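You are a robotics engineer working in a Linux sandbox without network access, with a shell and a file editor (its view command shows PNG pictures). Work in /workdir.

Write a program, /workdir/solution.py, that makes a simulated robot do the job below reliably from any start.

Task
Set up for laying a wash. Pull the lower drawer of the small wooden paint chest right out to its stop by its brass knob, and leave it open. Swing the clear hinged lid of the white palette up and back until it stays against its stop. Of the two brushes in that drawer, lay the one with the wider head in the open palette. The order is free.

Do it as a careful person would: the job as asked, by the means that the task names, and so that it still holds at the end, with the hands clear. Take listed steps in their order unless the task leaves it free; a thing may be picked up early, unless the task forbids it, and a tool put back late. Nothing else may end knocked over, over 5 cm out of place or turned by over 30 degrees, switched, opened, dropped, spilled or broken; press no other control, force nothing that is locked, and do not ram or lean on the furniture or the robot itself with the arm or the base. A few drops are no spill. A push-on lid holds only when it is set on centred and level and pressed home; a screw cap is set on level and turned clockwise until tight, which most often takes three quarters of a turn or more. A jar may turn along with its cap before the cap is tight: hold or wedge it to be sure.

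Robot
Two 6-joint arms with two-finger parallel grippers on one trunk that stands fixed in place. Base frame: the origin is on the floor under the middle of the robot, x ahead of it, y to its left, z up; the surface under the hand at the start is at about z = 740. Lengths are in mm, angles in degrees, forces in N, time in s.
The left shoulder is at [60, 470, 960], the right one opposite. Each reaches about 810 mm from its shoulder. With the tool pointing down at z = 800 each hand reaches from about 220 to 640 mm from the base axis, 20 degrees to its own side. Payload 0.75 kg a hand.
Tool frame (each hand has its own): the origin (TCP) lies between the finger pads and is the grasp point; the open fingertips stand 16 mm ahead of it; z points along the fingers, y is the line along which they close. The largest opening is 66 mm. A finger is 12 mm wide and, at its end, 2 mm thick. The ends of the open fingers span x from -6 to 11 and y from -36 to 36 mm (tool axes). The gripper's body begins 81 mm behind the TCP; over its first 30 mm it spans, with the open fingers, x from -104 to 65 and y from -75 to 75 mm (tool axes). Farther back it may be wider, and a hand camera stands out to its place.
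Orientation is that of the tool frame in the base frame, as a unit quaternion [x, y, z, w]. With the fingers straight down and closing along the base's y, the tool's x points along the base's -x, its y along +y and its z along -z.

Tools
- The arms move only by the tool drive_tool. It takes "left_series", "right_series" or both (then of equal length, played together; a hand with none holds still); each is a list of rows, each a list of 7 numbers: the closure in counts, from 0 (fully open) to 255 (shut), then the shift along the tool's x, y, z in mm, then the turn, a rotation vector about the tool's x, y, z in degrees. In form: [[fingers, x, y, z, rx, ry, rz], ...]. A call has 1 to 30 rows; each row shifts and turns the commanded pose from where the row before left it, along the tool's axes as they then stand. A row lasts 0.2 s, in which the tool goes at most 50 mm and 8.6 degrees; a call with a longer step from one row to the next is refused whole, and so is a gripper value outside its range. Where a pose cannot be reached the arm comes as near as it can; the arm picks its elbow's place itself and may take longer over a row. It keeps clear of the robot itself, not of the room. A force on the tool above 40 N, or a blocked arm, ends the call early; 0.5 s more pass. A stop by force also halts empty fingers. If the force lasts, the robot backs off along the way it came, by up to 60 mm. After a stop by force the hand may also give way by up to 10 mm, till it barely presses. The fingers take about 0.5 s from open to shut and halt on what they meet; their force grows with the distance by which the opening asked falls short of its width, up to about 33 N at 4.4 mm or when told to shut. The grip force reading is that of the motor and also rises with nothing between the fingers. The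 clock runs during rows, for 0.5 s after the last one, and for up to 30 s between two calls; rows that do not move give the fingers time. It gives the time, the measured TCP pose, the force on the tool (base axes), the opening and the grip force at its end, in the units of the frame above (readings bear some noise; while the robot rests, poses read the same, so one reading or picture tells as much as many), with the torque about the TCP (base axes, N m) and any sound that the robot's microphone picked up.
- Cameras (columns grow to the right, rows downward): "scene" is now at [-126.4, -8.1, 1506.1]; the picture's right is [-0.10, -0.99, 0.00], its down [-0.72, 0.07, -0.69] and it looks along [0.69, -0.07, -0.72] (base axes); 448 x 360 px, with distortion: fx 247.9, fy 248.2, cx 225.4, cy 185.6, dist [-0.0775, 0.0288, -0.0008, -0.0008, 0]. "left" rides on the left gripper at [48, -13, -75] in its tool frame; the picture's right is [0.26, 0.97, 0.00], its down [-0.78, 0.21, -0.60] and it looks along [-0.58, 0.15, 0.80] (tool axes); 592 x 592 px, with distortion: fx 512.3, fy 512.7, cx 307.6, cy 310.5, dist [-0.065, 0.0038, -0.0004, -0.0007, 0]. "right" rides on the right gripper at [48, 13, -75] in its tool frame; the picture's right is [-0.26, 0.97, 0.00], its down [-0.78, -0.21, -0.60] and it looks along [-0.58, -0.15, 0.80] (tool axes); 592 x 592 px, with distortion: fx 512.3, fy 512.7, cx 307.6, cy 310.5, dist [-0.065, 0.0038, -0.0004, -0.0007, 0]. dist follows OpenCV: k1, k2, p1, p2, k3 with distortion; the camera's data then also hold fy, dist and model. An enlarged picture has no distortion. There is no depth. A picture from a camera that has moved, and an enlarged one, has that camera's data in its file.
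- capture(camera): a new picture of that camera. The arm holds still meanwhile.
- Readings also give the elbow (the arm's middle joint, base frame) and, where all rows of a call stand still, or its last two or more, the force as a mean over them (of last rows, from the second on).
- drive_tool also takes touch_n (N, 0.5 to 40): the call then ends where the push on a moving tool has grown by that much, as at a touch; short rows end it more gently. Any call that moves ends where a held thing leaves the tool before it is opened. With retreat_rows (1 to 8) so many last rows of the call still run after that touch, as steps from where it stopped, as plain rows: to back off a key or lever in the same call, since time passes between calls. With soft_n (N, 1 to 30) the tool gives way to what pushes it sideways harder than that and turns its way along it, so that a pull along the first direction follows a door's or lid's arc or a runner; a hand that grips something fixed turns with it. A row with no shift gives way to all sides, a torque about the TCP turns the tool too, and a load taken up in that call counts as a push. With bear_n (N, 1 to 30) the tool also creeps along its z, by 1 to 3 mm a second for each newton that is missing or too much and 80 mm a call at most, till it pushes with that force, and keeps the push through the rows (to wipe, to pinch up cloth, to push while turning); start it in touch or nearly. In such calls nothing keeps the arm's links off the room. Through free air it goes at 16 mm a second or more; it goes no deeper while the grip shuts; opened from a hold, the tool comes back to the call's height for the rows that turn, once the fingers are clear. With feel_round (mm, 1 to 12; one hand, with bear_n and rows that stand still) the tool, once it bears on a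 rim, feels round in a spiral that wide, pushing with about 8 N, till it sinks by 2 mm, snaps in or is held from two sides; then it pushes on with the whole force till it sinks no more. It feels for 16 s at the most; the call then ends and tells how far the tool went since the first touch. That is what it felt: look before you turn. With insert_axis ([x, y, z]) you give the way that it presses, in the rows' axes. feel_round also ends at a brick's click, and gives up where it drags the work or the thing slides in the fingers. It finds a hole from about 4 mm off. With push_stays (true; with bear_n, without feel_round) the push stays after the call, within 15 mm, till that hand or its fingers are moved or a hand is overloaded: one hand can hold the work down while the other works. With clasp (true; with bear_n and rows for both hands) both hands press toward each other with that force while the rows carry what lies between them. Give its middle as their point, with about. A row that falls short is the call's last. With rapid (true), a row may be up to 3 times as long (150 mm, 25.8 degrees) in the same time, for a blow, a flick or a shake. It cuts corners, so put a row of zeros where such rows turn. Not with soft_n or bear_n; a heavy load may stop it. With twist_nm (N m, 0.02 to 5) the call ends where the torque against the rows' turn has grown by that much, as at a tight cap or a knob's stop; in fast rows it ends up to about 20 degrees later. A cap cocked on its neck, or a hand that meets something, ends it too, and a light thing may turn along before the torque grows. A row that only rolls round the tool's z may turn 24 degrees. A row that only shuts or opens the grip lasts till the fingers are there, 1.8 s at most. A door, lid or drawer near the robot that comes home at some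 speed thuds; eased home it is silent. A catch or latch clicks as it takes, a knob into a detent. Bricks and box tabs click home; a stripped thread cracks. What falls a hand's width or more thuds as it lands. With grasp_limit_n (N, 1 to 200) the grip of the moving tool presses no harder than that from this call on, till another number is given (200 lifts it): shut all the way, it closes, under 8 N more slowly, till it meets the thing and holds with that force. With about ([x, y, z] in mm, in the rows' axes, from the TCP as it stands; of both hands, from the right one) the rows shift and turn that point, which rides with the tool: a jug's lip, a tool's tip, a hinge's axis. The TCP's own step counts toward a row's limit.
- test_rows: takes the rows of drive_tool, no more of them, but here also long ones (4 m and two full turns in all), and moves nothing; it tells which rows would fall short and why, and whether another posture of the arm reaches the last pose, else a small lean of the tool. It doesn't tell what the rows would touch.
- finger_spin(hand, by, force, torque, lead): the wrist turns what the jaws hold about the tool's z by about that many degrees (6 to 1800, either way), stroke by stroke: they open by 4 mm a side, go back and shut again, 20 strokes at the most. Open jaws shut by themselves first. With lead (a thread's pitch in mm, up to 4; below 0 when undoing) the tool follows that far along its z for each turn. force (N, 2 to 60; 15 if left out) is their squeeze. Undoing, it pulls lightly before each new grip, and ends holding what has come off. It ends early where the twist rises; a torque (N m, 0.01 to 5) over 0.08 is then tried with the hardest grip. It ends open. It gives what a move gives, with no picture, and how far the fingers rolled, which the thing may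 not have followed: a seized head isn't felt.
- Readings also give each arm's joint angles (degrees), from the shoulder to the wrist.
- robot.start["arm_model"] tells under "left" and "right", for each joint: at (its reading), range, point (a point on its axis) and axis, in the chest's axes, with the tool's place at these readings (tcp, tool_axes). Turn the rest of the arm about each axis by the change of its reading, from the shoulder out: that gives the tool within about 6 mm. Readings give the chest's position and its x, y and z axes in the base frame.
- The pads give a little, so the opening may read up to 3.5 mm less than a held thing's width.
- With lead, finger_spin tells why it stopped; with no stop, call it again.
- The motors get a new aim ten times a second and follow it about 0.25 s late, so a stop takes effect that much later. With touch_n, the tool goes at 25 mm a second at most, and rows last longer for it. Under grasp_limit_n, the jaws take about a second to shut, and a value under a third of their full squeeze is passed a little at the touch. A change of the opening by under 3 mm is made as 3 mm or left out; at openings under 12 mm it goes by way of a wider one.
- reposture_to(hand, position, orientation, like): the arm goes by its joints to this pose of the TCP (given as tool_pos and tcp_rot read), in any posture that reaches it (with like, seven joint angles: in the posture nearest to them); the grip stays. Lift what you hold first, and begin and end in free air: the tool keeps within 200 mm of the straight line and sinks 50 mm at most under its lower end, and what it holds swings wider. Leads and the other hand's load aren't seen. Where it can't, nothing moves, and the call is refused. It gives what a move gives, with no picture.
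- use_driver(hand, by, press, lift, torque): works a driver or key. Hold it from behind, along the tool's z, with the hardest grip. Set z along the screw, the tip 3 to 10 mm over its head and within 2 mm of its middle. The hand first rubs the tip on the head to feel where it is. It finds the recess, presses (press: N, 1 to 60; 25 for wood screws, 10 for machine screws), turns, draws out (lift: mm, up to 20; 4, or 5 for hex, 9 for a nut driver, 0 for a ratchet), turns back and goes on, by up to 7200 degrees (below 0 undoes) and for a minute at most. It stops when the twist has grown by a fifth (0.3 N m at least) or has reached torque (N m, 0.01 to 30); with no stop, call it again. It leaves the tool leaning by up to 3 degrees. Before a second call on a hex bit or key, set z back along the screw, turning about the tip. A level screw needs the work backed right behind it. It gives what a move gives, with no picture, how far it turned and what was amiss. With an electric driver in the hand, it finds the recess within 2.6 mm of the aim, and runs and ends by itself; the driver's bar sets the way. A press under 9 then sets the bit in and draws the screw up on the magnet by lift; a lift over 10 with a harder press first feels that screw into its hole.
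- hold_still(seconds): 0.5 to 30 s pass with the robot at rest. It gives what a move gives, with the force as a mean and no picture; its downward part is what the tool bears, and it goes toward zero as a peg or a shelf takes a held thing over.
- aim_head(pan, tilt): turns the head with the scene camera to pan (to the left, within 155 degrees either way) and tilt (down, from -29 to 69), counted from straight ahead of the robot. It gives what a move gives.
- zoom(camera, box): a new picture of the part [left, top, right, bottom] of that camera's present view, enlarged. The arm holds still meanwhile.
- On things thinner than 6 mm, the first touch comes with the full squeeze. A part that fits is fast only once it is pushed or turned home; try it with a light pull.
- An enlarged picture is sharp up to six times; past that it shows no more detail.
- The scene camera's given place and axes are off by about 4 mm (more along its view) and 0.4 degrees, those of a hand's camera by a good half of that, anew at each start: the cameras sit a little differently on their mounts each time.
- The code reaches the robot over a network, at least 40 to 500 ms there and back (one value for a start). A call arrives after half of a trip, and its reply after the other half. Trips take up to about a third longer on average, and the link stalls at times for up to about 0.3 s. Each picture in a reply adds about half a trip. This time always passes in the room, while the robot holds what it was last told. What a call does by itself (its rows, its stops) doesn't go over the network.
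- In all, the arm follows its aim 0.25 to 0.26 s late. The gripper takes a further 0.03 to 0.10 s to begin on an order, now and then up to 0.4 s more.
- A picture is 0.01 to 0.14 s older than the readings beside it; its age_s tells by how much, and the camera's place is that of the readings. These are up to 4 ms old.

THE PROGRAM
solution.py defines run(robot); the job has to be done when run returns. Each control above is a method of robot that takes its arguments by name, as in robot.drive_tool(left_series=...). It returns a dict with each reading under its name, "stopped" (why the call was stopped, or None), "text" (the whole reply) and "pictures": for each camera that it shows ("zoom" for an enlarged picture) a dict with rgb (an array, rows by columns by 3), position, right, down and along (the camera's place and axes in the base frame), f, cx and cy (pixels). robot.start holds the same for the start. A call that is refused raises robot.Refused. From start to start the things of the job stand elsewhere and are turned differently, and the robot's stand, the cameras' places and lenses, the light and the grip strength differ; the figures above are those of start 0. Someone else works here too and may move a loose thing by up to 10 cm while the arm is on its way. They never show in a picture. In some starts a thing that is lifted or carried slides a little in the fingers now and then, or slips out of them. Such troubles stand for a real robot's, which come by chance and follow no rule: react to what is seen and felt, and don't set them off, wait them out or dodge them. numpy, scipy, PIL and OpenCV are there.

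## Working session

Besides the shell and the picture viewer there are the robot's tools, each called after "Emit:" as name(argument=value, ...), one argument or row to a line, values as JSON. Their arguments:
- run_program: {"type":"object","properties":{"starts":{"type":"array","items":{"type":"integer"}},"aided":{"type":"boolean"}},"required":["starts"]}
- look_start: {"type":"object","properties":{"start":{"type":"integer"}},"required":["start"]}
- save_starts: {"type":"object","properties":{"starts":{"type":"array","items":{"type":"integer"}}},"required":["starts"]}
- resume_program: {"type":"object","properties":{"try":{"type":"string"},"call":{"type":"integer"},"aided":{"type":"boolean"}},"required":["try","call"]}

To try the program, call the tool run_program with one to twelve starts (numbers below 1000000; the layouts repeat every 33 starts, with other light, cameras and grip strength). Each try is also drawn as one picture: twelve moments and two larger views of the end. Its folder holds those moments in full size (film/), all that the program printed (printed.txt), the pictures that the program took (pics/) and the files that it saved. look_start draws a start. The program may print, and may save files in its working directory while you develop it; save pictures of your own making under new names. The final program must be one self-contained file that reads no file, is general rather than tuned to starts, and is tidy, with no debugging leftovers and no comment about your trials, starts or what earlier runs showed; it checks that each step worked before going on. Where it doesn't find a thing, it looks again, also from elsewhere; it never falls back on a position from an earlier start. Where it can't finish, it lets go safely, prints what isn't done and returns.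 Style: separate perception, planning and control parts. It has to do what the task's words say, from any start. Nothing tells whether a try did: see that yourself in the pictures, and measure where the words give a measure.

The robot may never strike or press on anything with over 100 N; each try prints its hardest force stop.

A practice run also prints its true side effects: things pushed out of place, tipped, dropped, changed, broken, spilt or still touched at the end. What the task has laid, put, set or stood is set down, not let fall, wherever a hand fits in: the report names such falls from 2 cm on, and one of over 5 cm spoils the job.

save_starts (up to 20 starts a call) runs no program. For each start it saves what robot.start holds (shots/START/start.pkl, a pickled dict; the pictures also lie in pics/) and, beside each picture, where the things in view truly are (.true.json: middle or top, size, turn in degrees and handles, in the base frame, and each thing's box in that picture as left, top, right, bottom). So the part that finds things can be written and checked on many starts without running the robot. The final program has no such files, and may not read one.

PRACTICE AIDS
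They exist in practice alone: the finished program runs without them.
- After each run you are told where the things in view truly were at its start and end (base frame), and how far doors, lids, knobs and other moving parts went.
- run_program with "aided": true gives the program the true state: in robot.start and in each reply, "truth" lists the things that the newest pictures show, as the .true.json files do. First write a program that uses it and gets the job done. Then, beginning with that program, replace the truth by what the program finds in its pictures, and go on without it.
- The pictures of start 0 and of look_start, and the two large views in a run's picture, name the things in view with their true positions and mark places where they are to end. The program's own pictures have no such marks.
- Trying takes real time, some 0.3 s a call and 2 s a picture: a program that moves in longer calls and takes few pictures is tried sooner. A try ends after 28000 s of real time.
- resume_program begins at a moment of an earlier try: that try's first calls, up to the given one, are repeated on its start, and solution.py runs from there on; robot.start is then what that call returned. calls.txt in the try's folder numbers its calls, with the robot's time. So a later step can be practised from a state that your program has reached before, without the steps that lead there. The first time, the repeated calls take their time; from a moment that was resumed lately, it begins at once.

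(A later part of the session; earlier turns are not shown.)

Emit:
run_program(
  starts=[244,246,247,248,249,250,251,252,253,254,255,256],
)

```text
start 244: the program ran to its end; ended at 874 s after 323 calls; force stops 0; side effects: none; picture: runs/095_start244/film.png
truly, at the start (base frame, mm): lower paint drawer middle [734.0, -191.0, 769.0], slid to 0.0 (shut 0.0, open 155.0); palette lid middle [390.0, 104.0, 784.0], turned to -0.0 degrees (shut 0.0, open 109.0); palette middle [387.0, 103.0, 756.0], turned 32.0 degrees
truly, at the end (base frame, mm): lower paint drawer middle [576.0, -206.0, 769.0], slid to 155.0 (shut 0.0, open 155.0); palette lid middle [203.0, 86.0, 853.0], turned to 109.0 degrees (shut 0.0, open 109.0); wide wash brush middle [358.0, 94.0, 750.0], turned -97.0 degrees; palette middle [381.0, 114.0, 756.0], turned 9.0 degrees
truly, parts that move: lower paint drawer slides from 0 (shut) to 155 (open) mm: 0 at the start, 0 to 155 on the way, 155 at the end; palette lid turns from 0 (shut) to 109 (open) degrees: -0 at the start, -0 to 109 on the way, 109 at the end; upper paint drawer slides from 0 (shut) to 155 (open) mm: 0 at the start, 0 to 0 on the way, 0 at the end; dryer switch slides from 0 (shut) to 12 (open) mm: 0 at the start, 0 to 0 on the way, 0 at the end
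Trouble: stopped in row 1 (right hand): the held thing left the tool; the commanded pose is now the measured one
Trouble: the palette does not lie as it did
Done.

start 246: the program ran to its end; ended at 802 s after 272 calls; force stops 0; side effects: none; picture: runs/095_start246/film.png
truly, at the start (base frame, mm): lower paint drawer middle [784.0, -191.0, 769.0], slid to 0.0 (shut 0.0, open 155.0); palette lid middle [414.0, 217.0, 784.0], turned to -0.0 degrees (shut 0.0, open 109.0); palette middle [416.0, 220.0, 756.0], turned -128.0 degrees
truly, at the end (base frame, mm): lower paint drawer middle [625.0, -208.0, 769.0], slid to 154.7 (shut 0.0, open 155.0); palette lid middle [524.0, 366.0, 853.0], turned to 109.0 degrees (shut 0.0, open 109.0); wide wash brush middle [403.0, 230.0, 750.0], turned 145.0 degrees; palette middle [417.0, 221.0, 756.0], turned -127.0 degrees
truly, parts that move: lower paint drawer slides from 0 (shut) to 155 (open) mm: 0 at the start, 0 to 155 on the way, 154.7 at the end; palette lid turns from 0 (shut) to 109 (open) degrees: -0 at the start, -0 to 109 on the way, 109 at the end; upper paint drawer slides from 0 (shut) to 155 (open) mm: 0 at the start, 0 to 0 on the way, 0 at the end
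Done.

start 247: the program ran to its end; ended at 705 s after 257 calls; force stops 0; side effects: none; picture: runs/095_start247/film.png
truly, at the start (base frame, mm): lower paint drawer middle [785.0, -240.0, 769.0], slid to 0.0 (shut 0.0, open 155.0); palette lid middle [403.0, 29.0, 784.0], turned to -0.0 degrees (shut 0.0, open 109.0); palette middle [404.0, 32.0, 756.0], turned -110.0 degrees
truly, at the end (base frame, mm): lower paint drawer middle [627.0, -256.0, 769.0], slid to 153.7 (shut 0.0, open 155.0); palette lid middle [457.0, 211.0, 853.0], turned to 109.0 degrees (shut 0.0, open 109.0); wide wash brush middle [368.0, 55.0, 750.0], turned -54.0 degrees; palette middle [385.0, 46.0, 756.0], turned -114.0 degrees
truly, parts that move: lower paint drawer slides from 0 (shut) to 155 (open) mm: 0 at the start, 0 to 155 on the way, 153.7 at the end; palette lid turns from 0 (shut) to 109 (open) degrees: -0 at the start, -0 to 109 on the way, 109 at the end; upper paint drawer slides from 0 (shut) to 155 (open) mm: 0 at the start, 0 to 0 on the way, 0 at the end; bucket handle turns from -36 (shut) to 100 (open) degrees: -36 at the start, -36 to -36 on the way, -36 at the end
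Done.

start 248: the program ran to its end; ended at 802 s after 287 calls; force stops 0; side effects: none; picture: runs/095_start248/film.png
truly, at the start (base frame, mm): lower paint drawer middle [784.0, -341.0, 769.0], slid to 0.0 (shut 0.0, open 155.0); palette lid middle [380.0, 41.0, 784.0], turned to -0.0 degrees (shut 0.0, open 109.0); palette middle [380.0, 44.0, 756.0], turned -93.0 degrees
truly, at the end (base frame, mm): lower paint drawer middle [627.0, -354.0, 769.0], slid to 154.8 (shut 0.0, open 155.0); palette lid middle [473.0, 195.0, 853.0], turned to 109.0 degrees (shut 0.0, open 109.0); wide wash brush middle [386.0, 36.0, 751.0], turned -22.0 degrees; palette middle [408.0, 26.0, 756.0], turned -111.0 degrees
truly, parts that move: lower paint drawer slides from 0 (shut) to 155 (open) mm: 0 at the start, 0 to 155 on the way, 154.8 at the end; palette lid turns from 0 (shut) to 109 (open) degrees: -0 at the start, -0 to 109 on the way, 109 at the end; upper paint drawer slides from 0 (shut) to 155 (open) mm: 0 at the start, 0 to 0 on the way, 0 at the end
Done.

start 249: the program ran to its end; ended at 706 s after 230 calls; force stops 0; side effects: none; picture: runs/095_start249/film.png
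truly, at the start (base frame, mm): lower paint drawer middle [735.0, -290.0, 769.0], slid to 0.0 (shut 0.0, open 155.0); palette lid middle [468.0, 76.0, 784.0], turned to -0.0 degrees (shut 0.0, open 109.0); palette middle [471.0, 76.0, 756.0], turned -173.0 degrees
truly, at the end (base frame, mm): lower paint drawer middle [575.0, -304.0, 769.0], slid to 154.7 (shut 0.0, open 155.0); palette lid middle [649.0, 101.0, 853.0], turned to 109.0 degrees (shut 0.0, open 109.0); wide wash brush middle [444.0, 93.0, 751.0], turned -98.0 degrees; palette middle [471.0, 76.0, 756.0], turned -172.0 degrees
truly, parts that move: lower paint drawer slides from 0 (shut) to 155 (open) mm: 0 at the start, 0 to 155 on the way, 154.7 at the end; palette lid turns from 0 (shut) to 109 (open) degrees: -0 at the start, -0 to 109 on the way, 109 at the end; upper paint drawer slides from 0 (shut) to 155 (open) mm: 0 at the start, 0 to 0 on the way, 0 at the end
Done.

start 250: the program ran to its end; ended at 744 s after 248 calls; force stops 0; side effects: none; picture: runs/095_start250/film.png
truly, at the start (base frame, mm): lower paint drawer middle [784.0, -291.0, 769.0], slid to 0.0 (shut 0.0, open 155.0); palette lid middle [461.0, 19.0, 784.0], turned to -0.0 degrees (shut 0.0, open 109.0); palette middle [458.0, 18.0, 756.0], turned 28.0 degrees
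truly, at the end (base frame, mm): lower paint drawer middle [629.0, -305.0, 769.0], slid to 153.7 (shut 0.0, open 155.0); palette lid middle [293.0, -66.0, 853.0], turned to 109.0 degrees (shut 0.0, open 109.0); wide wash brush middle [435.0, 4.0, 750.0], turned -74.0 degrees; palette middle [448.0, 27.0, 756.0], turned 31.0 degrees
truly, parts that move: lower paint drawer slides from 0 (shut) to 155 (open) mm: 0 at the start, 0 to 155 on the way, 153.7 at the end; palette lid turns from 0 (shut) to 109 (open) degrees: -0 at the start, -0 to 109 on the way, 109 at the end; upper paint drawer slides from 0 (shut) to 155 (open) mm: 0 at the start, 0 to 0 on the way, 0 at the end; easel frame turns from 0 (shut) to 7 (open) degrees: 0 at the start, 0 to 0 on the way, 0 at the end
Done.

start 251: the program ran to its end; ended at 1136 s after 343 calls; force stops 0; side effects: none; picture: runs/095_start251/film.png
truly, at the start (base frame, mm): lower paint drawer middle [835.0, -240.0, 769.0], slid to 0.0 (shut 0.0, open 155.0); palette lid middle [451.0, 180.0, 784.0], turned to -0.0 degrees (shut 0.0, open 109.0); palette middle [448.0, 180.0, 756.0], turned -2.0 degrees
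truly, at the end (base frame, mm): lower paint drawer middle [678.0, -255.0, 769.0], slid to 154.3 (shut 0.0, open 155.0); palette lid middle [274.0, 110.0, 853.0], turned to 109.0 degrees (shut 0.0, open 109.0); wide wash brush middle [450.0, 156.0, 751.0], turned 139.0 degrees; palette middle [443.0, 171.0, 756.0], turned 20.0 degrees
truly, parts that move: lower paint drawer slides from 0 (shut) to 155 (open) mm: 0 at the start, 0 to 155 on the way, 154.3 at the end; palette lid turns from 0 (shut) to 109 (open) degrees: -0 at the start, -0 to 109 on the way, 109 at the end; upper paint drawer slides from 0 (shut) to 155 (open) mm: 0 at the start, 0 to 0 on the way, 0 at the end
Trouble: the brush has slid in the fingers
Done.

start 252: the program ran to its end; ended at 717 s after 272 calls; force stops 0; side effects: none; picture: runs/095_start252/film.png
truly, at the start (base frame, mm): lower paint drawer middle [735.0, -240.0, 769.0], slid to 0.0 (shut 0.0, open 155.0); palette lid middle [374.0, -25.0, 784.0], turned to -0.0 degrees (shut 0.0, open 109.0); palette middle [371.0, -26.0, 756.0], turned 12.0 degrees
truly, at the end (base frame, mm): lower paint drawer middle [578.0, -254.0, 769.0], slid to 153.4 (shut 0.0, open 155.0); palette lid middle [176.0, -27.0, 853.0], turned to 109.0 degrees (shut 0.0, open 109.0); wide wash brush middle [351.0, -36.0, 751.0], turned -103.0 degrees; palette middle [356.0, -29.0, 756.0], turned -1.0 degrees
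truly, parts that move: lower paint drawer slides from 0 (shut) to 155 (open) mm: 0 at the start, 0 to 155 on the way, 153.4 at the end; palette lid turns from 0 (shut) to 109 (open) degrees: -0 at the start, -0 to 109 on the way, 109 at the end; upper paint drawer slides from 0 (shut) to 155 (open) mm: 0 at the start, 0 to 0 on the way, 0 at the end; dryer switch slides from 0 (shut) to 12 (open) mm: 0 at the start, 0 to 0 on the way, 0 at the end
Done.

start 253: the program ran to its end; ended at 702 s after 252 calls; force stops 0; side effects: none; picture: runs/095_start253/film.png
truly, at the start (base frame, mm): lower paint drawer middle [784.0, -191.0, 769.0], slid to 0.0 (shut 0.0, open 155.0); palette lid middle [394.0, 16.0, 784.0], turned to -0.0 degrees (shut 0.0, open 109.0); palette middle [396.0, 18.0, 756.0], turned -141.0 degrees
truly, at the end (base frame, mm): lower paint drawer middle [630.0, -205.0, 769.0], slid to 153.9 (shut 0.0, open 155.0); palette lid middle [470.0, 209.0, 853.0], turned to 109.0 degrees (shut 0.0, open 109.0); wide wash brush middle [358.0, 60.0, 750.0], turned -61.0 degrees; palette middle [379.0, 53.0, 756.0], turned -120.0 degrees
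truly, parts that move: lower paint drawer slides from 0 (shut) to 155 (open) mm: 0 at the start, 0 to 155 on the way, 153.9 at the end; palette lid turns from 0 (shut) to 109 (open) degrees: -0 at the start, -0 to 109 on the way, 109 at the end; upper paint drawer slides from 0 (shut) to 155 (open) mm: 0 at the start, 0 to 0 on the way, 0 at the end
Done.

start 254: the program ran to its end; ended at 768 s after 274 calls; force stops 0; side effects: none; picture: runs/095_start254/film.png
truly, at the start (base frame, mm): lower paint drawer middle [734.0, -241.0, 769.0], slid to 0.0 (shut 0.0, open 155.0); palette lid middle [417.0, -8.0, 784.0], turned to -0.0 degrees (shut 0.0, open 109.0); palette middle [414.0, -7.0, 756.0], turned -11.0 degrees
truly, at the end (base frame, mm): lower paint drawer middle [579.0, -255.0, 769.0], slid to 154.1 (shut 0.0, open 155.0); palette lid middle [266.0, 132.0, 853.0], turned to 109.0 degrees (shut 0.0, open 109.0); wide wash brush middle [407.0, 21.0, 750.0], turned 26.0 degrees; palette middle [417.0, 34.0, 756.0], turned -33.0 degrees
truly, parts that move: lower paint drawer slides from 0 (shut) to 155 (open) mm: 0 at the start, 0 to 155 on the way, 154.1 at the end; palette lid turns from 0 (shut) to 109 (open) degrees: -0 at the start, -0 to 109 on the way, 109 at the end; upper paint drawer slides from 0 (shut) to 155 (open) mm: 0 at the start, 0 to 0 on the way, 0 at the end; easel frame turns from 0 (shut) to 7 (open) degrees: 0 at the start, 0 to 0 on the way, 0 at the end
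Done.

start 255: the program ran to its end; ended at 810 s after 272 calls; force stops 0; side effects: none; picture: runs/095_start255/film.png
truly, at the start (base frame, mm): lower paint drawer middle [784.0, -241.0, 769.0], slid to 0.0 (shut 0.0, open 155.0); palette lid middle [406.0, 148.0, 784.0], turned to -0.0 degrees (shut 0.0, open 109.0); palette middle [407.0, 151.0, 756.0], turned -106.0 degrees
truly, at the end (base frame, mm): lower paint drawer middle [628.0, -254.0, 769.0], slid to 154.8 (shut 0.0, open 155.0); palette lid middle [487.0, 310.0, 853.0], turned to 109.0 degrees (shut 0.0, open 109.0); wide wash brush middle [391.0, 162.0, 751.0], turned 137.0 degrees; palette middle [401.0, 151.0, 756.0], turned -118.0 degrees
truly, parts that move: lower paint drawer slides from 0 (shut) to 155 (open) mm: 0 at the start, 0 to 155 on the way, 154.8 at the end; palette lid turns from 0 (shut) to 109 (open) degrees: -0 at the start, -0 to 109 on the way, 109 at the end; upper paint drawer slides from 0 (shut) to 155 (open) mm: 0 at the start, 0 to 0 on the way, 0 at the end
Done.

start 256: the program ran to its end; ended at 689 s after 237 calls; force stops 0; side effects: none; picture: runs/095_start256/film.png
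truly, at the start (base frame, mm): lower paint drawer middle [784.0, -191.0, 769.0], slid to 0.0 (shut 0.0, open 155.0); palette lid middle [432.0, 18.0, 784.0], turned to -0.0 degrees (shut 0.0, open 109.0); palette middle [429.0, 17.0, 756.0], turned 27.0 degrees
truly, at the end (base frame, mm): lower paint drawer middle [628.0, -206.0, 769.0], slid to 154.0 (shut 0.0, open 155.0); palette lid middle [215.0, -4.0, 853.0], turned to 109.0 degrees (shut 0.0, open 109.0); wide wash brush middle [401.0, 8.0, 751.0], turned -115.0 degrees; palette middle [394.0, 13.0, 756.0], turned 5.0 degrees
truly, parts that move: lower paint drawer slides from 0 (shut) to 155 (open) mm: 0 at the start, 0 to 155 on the way, 154 at the end; palette lid turns from 0 (shut) to 109 (open) degrees: -0 at the start, -0 to 109 on the way, 109 at the end; upper paint drawer slides from 0 (shut) to 155 (open) mm: 0 at the start, 0 to 0 on the way, 0 at the end
Done.
```

```bash
cd /workdir && cmp solution.py bak/solution_ctx11b.py && echo same && wc -l solution.py && ls
```

```text
same
1966 solution.py
bak
build.sh
dev
last.py
mont.py
nt.sh
pics
runs
shots
solution.py
src
start0
sub.py
summ.py
v
```

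Emit:
run_program(
  starts=[257,258,259,260,261,262,263,264,265,266,267,268],
)

```text
start 257: the program ran to its end; ended at 1016 s after 327 calls; force stops 1, the hardest at 44 N; side effects: none; picture: runs/096_start257/film.png
truly, at the start (base frame, mm): lower paint drawer middle [784.0, -241.0, 769.0], slid to 0.0 (shut 0.0, open 155.0); palette lid middle [391.0, -38.0, 784.0], turned to -0.0 degrees (shut 0.0, open 109.0); palette middle [391.0, -35.0, 756.0], turned -90.0 degrees
truly, at the end (base frame, mm): lower paint drawer middle [629.0, -255.0, 769.0], slid to 153.8 (shut 0.0, open 155.0); palette lid middle [412.0, 154.0, 853.0], turned to 109.0 degrees (shut 0.0, open 109.0); wide wash brush middle [352.0, -11.0, 752.0], turned -164.0 degrees; palette middle [365.0, -20.0, 756.0], turned -105.0 degrees
truly, parts that move: lower paint drawer slides from 0 (shut) to 155 (open) mm: 0 at the start, 0 to 155 on the way, 153.8 at the end; palette lid turns from 0 (shut) to 109 (open) degrees: -0 at the start, -0 to 109 on the way, 109 at the end; upper paint drawer slides from 0 (shut) to 155 (open) mm: 0 at the start, 0 to 0 on the way, 0 at the end; bucket handle turns from -36 (shut) to 100 (open) degrees: -36 at the start, -36 to -36 on the way, -36 at the end
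Trouble: stopped in row 7 (left hand): the force on the tool passed its limit at 44 N (the readings are from after the stop); the commanded pose is now the measured one
Done.

start 258: the program ran to its end; ended at 765 s after 256 calls; force stops 0; side effects: none; picture: runs/096_start258/film.png
truly, at the start (base frame, mm): lower paint drawer middle [734.0, -241.0, 769.0], slid to 0.0 (shut 0.0, open 155.0); palette lid middle [401.0, 205.0, 784.0], turned to -0.0 degrees (shut 0.0, open 109.0); palette middle [403.0, 207.0, 756.0], turned -142.0 degrees
truly, at the end (base frame, mm): lower paint drawer middle [580.0, -255.0, 769.0], slid to 153.9 (shut 0.0, open 155.0); palette lid middle [545.0, 317.0, 853.0], turned to 109.0 degrees (shut 0.0, open 109.0); wide wash brush middle [404.0, 215.0, 750.0], turned 135.0 degrees; palette middle [402.0, 207.0, 756.0], turned -142.0 degrees
truly, parts that move: lower paint drawer slides from 0 (shut) to 155 (open) mm: 0 at the start, 0 to 155 on the way, 153.9 at the end; palette lid turns from 0 (shut) to 109 (open) degrees: -0 at the start, -0 to 109 on the way, 109 at the end; upper paint drawer slides from 0 (shut) to 155 (open) mm: 0 at the start, 0 to 0 on the way, 0 at the end; easel frame turns from 0 (shut) to 7 (open) degrees: 0 at the start, 0 to 0 on the way, 0 at the end
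Done.

start 259: the program ran to its end; ended at 1213 s after 381 calls; force stops 1, the hardest at 42 N; side effects: none; picture: runs/096_start259/film.png
truly, at the start (base frame, mm): lower paint drawer middle [784.0, -191.0, 769.0], slid to 0.0 (shut 0.0, open 155.0); palette lid middle [407.0, 170.0, 784.0], turned to -0.0 degrees (shut 0.0, open 109.0); palette middle [410.0, 170.0, 756.0], turned 174.0 degrees
truly, at the end (base frame, mm): lower paint drawer middle [629.0, -205.0, 769.0], slid to 153.2 (shut 0.0, open 155.0); palette lid middle [603.0, 215.0, 853.0], turned to 109.0 degrees (shut 0.0, open 109.0); wide wash brush middle [423.0, 218.0, 752.0], turned 128.0 degrees; palette middle [424.0, 194.0, 756.0], turned -173.0 degrees
truly, parts that move: lower paint drawer slides from 0 (shut) to 155 (open) mm: 0 at the start, 0 to 155 on the way, 153.2 at the end; palette lid turns from 0 (shut) to 109 (open) degrees: -0 at the start, -0 to 109 on the way, 109 at the end; upper paint drawer slides from 0 (shut) to 155 (open) mm: 0 at the start, 0 to 0 on the way, 0 at the end
Trouble: stopped in row 11 (left hand): the force on the tool passed its limit at 42 N (the readings are from after the stop); the commanded pose is now the measured one
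Done.

start 260: the program ran to its end; ended at 796 s after 267 calls; force stops 0; side effects: none; picture: runs/096_start260/film.png
truly, at the start (base frame, mm): lower paint drawer middle [784.0, -241.0, 769.0], slid to 0.0 (shut 0.0, open 155.0); palette lid middle [476.0, 153.0, 784.0], turned to -0.0 degrees (shut 0.0, open 109.0); palette middle [475.0, 156.0, 756.0], turned -65.0 degrees
truly, at the end (base frame, mm): lower paint drawer middle [629.0, -255.0, 769.0], slid to 154.2 (shut 0.0, open 155.0); palette lid middle [401.0, 321.0, 853.0], turned to 109.0 degrees (shut 0.0, open 109.0); wide wash brush middle [459.0, 146.0, 750.0], turned 171.0 degrees; palette middle [476.0, 157.0, 756.0], turned -65.0 degrees
truly, parts that move: lower paint drawer slides from 0 (shut) to 155 (open) mm: 0 at the start, 0 to 155 on the way, 154.2 at the end; palette lid turns from 0 (shut) to 109 (open) degrees: -0 at the start, -0 to 109 on the way, 109 at the end; upper paint drawer slides from 0 (shut) to 155 (open) mm: 0 at the start, 0 to 0 on the way, 0 at the end
Done.

start 261: the program ran to its end; ended at 733 s after 270 calls; force stops 0; side effects: none; picture: runs/096_start261/film.png
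truly, at the start (base frame, mm): lower paint drawer middle [784.0, -241.0, 769.0], slid to 0.0 (shut 0.0, open 155.0); palette lid middle [411.0, 72.0, 784.0], turned to -0.0 degrees (shut 0.0, open 109.0); palette middle [408.0, 72.0, 756.0], turned 3.0 degrees
truly, at the end (base frame, mm): lower paint drawer middle [629.0, -255.0, 769.0], slid to 153.4 (shut 0.0, open 155.0); palette lid middle [231.0, 33.0, 853.0], turned to 109.0 degrees (shut 0.0, open 109.0); wide wash brush middle [404.0, 65.0, 751.0], turned -88.0 degrees; palette middle [406.0, 75.0, 756.0], turned 14.0 degrees
truly, parts that move: lower paint drawer slides from 0 (shut) to 155 (open) mm: 0 at the start, 0 to 155 on the way, 153.4 at the end; palette lid turns from 0 (shut) to 109 (open) degrees: -0 at the start, -0 to 109 on the way, 109 at the end; upper paint drawer slides from 0 (shut) to 155 (open) mm: 0 at the start, 0 to 0 on the way, 0 at the end
Done.

start 262: the program ran to its end; ended at 729 s after 259 calls; force stops 0; side effects: none; picture: runs/096_start262/film.png
truly, at the start (base frame, mm): lower paint drawer middle [834.0, -241.0, 769.0], slid to 0.0 (shut 0.0, open 155.0); palette lid middle [556.0, 156.0, 784.0], turned to -0.0 degrees (shut 0.0, open 109.0); palette middle [555.0, 159.0, 756.0], turned -62.0 degrees
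truly, at the end (base frame, mm): lower paint drawer middle [679.0, -255.0, 769.0], slid to 153.3 (shut 0.0, open 155.0); palette lid middle [473.0, 319.0, 853.0], turned to 109.0 degrees (shut 0.0, open 109.0); wide wash brush middle [548.0, 151.0, 751.0], turned 178.0 degrees; palette middle [555.0, 159.0, 756.0], turned -63.0 degrees
truly, parts that move: lower paint drawer slides from 0 (shut) to 155 (open) mm: 0 at the start, 0 to 155 on the way, 153.3 at the end; palette lid turns from 0 (shut) to 109 (open) degrees: -0 at the start, -0 to 109 on the way, 109 at the end; upper paint drawer slides from 0 (shut) to 155 (open) mm: 0 at the start, 0 to 0 on the way, 0 at the end
Done.

start 263: the program ran to its end; ended at 889 s after 311 calls; force stops 0; side effects: none; picture: runs/096_start263/film.png
truly, at the start (base frame, mm): lower paint drawer middle [784.0, -191.0, 769.0], slid to 0.0 (shut 0.0, open 155.0); palette lid middle [444.0, 141.0, 784.0], turned to -0.0 degrees (shut 0.0, open 109.0); palette middle [444.0, 138.0, 756.0], turned 83.0 degrees
truly, at the end (base frame, mm): lower paint drawer middle [629.0, -207.0, 769.0], slid to 152.5 (shut 0.0, open 155.0); palette lid middle [476.0, -30.0, 853.0], turned to 109.0 degrees (shut 0.0, open 109.0); wide wash brush middle [457.0, 153.0, 750.0], turned 163.0 degrees; palette middle [440.0, 147.0, 756.0], turned 102.0 degrees
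truly, parts that move: lower paint drawer slides from 0 (shut) to 155 (open) mm: 0 at the start, 0 to 155 on the way, 152.5 at the end; palette lid turns from 0 (shut) to 109 (open) degrees: -0 at the start, -0 to 109 on the way, 109 at the end; upper paint drawer slides from 0 (shut) to 155 (open) mm: 0 at the start, 0 to 0 on the way, 0 at the end
Done.

start 264: the program ran to its end; ended at 662 s after 243 calls; force stops 0; side effects: none; picture: runs/096_start264/film.png
truly, at the start (base frame, mm): lower paint drawer middle [835.0, -290.0, 769.0], slid to 0.0 (shut 0.0, open 155.0); palette lid middle [444.0, -77.0, 784.0], turned to -0.0 degrees (shut 0.0, open 109.0); palette middle [447.0, -77.0, 756.0], turned 175.0 degrees
truly, at the end (base frame, mm): lower paint drawer middle [677.0, -305.0, 769.0], slid to 154.2 (shut 0.0, open 155.0); palette lid middle [577.0, -125.0, 853.0], turned to 109.0 degrees (shut 0.0, open 109.0); wide wash brush middle [409.0, -33.0, 750.0], turned -81.0 degrees; palette middle [409.0, -59.0, 756.0], turned 159.0 degrees
truly, parts that move: lower paint drawer slides from 0 (shut) to 155 (open) mm: 0 at the start, 0 to 155 on the way, 154.2 at the end; palette lid turns from 0 (shut) to 109 (open) degrees: -0 at the start, -0 to 109 on the way, 109 at the end; upper paint drawer slides from 0 (shut) to 155 (open) mm: 0 at the start, 0 to 0 on the way, 0 at the end
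Done.

start 265: the program ran to its end; ended at 649 s after 226 calls; force stops 0; side effects: none; picture: runs/096_start265/film.png
truly, at the start (base frame, mm): lower paint drawer middle [735.0, -290.0, 769.0], slid to 0.0 (shut 0.0, open 155.0); palette lid middle [421.0, 101.0, 784.0], turned to -0.0 degrees (shut 0.0, open 109.0); palette middle [419.0, 103.0, 756.0], turned -55.0 degrees
truly, at the end (base frame, mm): lower paint drawer middle [578.0, -305.0, 769.0], slid to 154.7 (shut 0.0, open 155.0); palette lid middle [317.0, 256.0, 853.0], turned to 109.0 degrees (shut 0.0, open 109.0); wide wash brush middle [404.0, 98.0, 750.0], turned 33.0 degrees; palette middle [417.0, 106.0, 756.0], turned -56.0 degrees
truly, parts that move: lower paint drawer slides from 0 (shut) to 155 (open) mm: 0 at the start, 0 to 155 on the way, 154.7 at the end; palette lid turns from 0 (shut) to 109 (open) degrees: -0 at the start, -0 to 109 on the way, 109 at the end; upper paint drawer slides from 0 (shut) to 155 (open) mm: 0 at the start, 0 to 0 on the way, 0 at the end
Done.

start 266: the program ran to its end; ended at 678 s after 259 calls; force stops 0; side effects: none; picture: runs/096_start266/film.png
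truly, at the start (base frame, mm): lower paint drawer middle [784.0, -241.0, 769.0], slid to 0.0 (shut 0.0, open 155.0); palette lid middle [386.0, 110.0, 784.0], turned to -0.0 degrees (shut 0.0, open 109.0); palette middle [389.0, 111.0, 756.0], turned -172.0 degrees
truly, at the end (base frame, mm): lower paint drawer middle [625.0, -257.0, 769.0], slid to 154.5 (shut 0.0, open 155.0); palette lid middle [557.0, 174.0, 853.0], turned to 109.0 degrees (shut 0.0, open 109.0); wide wash brush middle [383.0, 138.0, 750.0], turned -100.0 degrees; palette middle [388.0, 110.0, 756.0], turned -159.0 degrees
truly, parts that move: lower paint drawer slides from 0 (shut) to 155 (open) mm: 0 at the start, 0 to 155 on the way, 154.5 at the end; palette lid turns from 0 (shut) to 109 (open) degrees: -0 at the start, -0 to 109 on the way, 109 at the end; upper paint drawer slides from 0 (shut) to 155 (open) mm: 0 at the start, 0 to 0 on the way, 0 at the end
Done.

start 267: the program ran to its end; ended at 841 s after 296 calls; force stops 0; side effects: none; picture: runs/096_start267/film.png
truly, at the start (base frame, mm): lower paint drawer middle [734.0, -241.0, 769.0], slid to 0.0 (shut 0.0, open 155.0); palette lid middle [391.0, 177.0, 784.0], turned to -0.0 degrees (shut 0.0, open 109.0); palette middle [392.0, 180.0, 756.0], turned -113.0 degrees
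truly, at the end (base frame, mm): lower paint drawer middle [577.0, -256.0, 769.0], slid to 154.9 (shut 0.0, open 155.0); palette lid middle [497.0, 333.0, 853.0], turned to 109.0 degrees (shut 0.0, open 109.0); wide wash brush middle [387.0, 191.0, 750.0], turned 145.0 degrees; palette middle [395.0, 184.0, 756.0], turned -125.0 degrees
truly, parts that move: lower paint drawer slides from 0 (shut) to 155 (open) mm: 0 at the start, 0 to 155 on the way, 154.9 at the end; palette lid turns from 0 (shut) to 109 (open) degrees: -0 at the start, -0 to 109 on the way, 109 at the end; upper paint drawer slides from 0 (shut) to 155 (open) mm: 0 at the start, 0 to 0 on the way, 0 at the end; easel frame turns from 0 (shut) to 7 (open) degrees: 0 at the start, 0 to 0 on the way, 0 at the end
Done.

start 268: the program ran to its end; ended at 757 s after 266 calls; force stops 0; side effects: none; picture: runs/096_start268/film.png
truly, at the start (base frame, mm): lower paint drawer middle [785.0, -290.0, 769.0], slid to 0.0 (shut 0.0, open 155.0); palette lid middle [336.0, 19.0, 784.0], turned to -0.0 degrees (shut 0.0, open 109.0); palette middle [339.0, 19.0, 756.0], turned -178.0 degrees
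truly, at the end (base frame, mm): lower paint drawer middle [628.0, -304.0, 769.0], slid to 154.6 (shut 0.0, open 155.0); palette lid middle [533.0, 95.0, 853.0], turned to 109.0 degrees (shut 0.0, open 109.0); wide wash brush middle [360.0, 40.0, 751.0], turned -36.0 degrees; palette middle [368.0, 23.0, 756.0], turned -156.0 degrees
truly, parts that move: lower paint drawer slides from 0 (shut) to 155 (open) mm: 0 at the start, 0 to 155 on the way, 154.6 at the end; palette lid turns from 0 (shut) to 109 (open) degrees: -0 at the start, -0 to 109 on the way, 109 at the end; upper paint drawer slides from 0 (shut) to 155 (open) mm: 0 at the start, 0 to 0 on the way, 0 at the end
Done.
```

```bash
cd /workdir; for s in 257 259 263; do echo == $s; cat runs/096_start$s/printed.txt; done
```

```text
== 257
Trouble: stopped in row 7 (left hand): the force on the tool passed its limit at 44 N (the readings are from after the stop); the commanded pose is now the measured one
Done.
== 259
Trouble: stopped in row 11 (left hand): the force on the tool passed its limit at 42 N (the readings are from after the stop); the commanded pose is now the measured one
Done.
== 263
Done.
```

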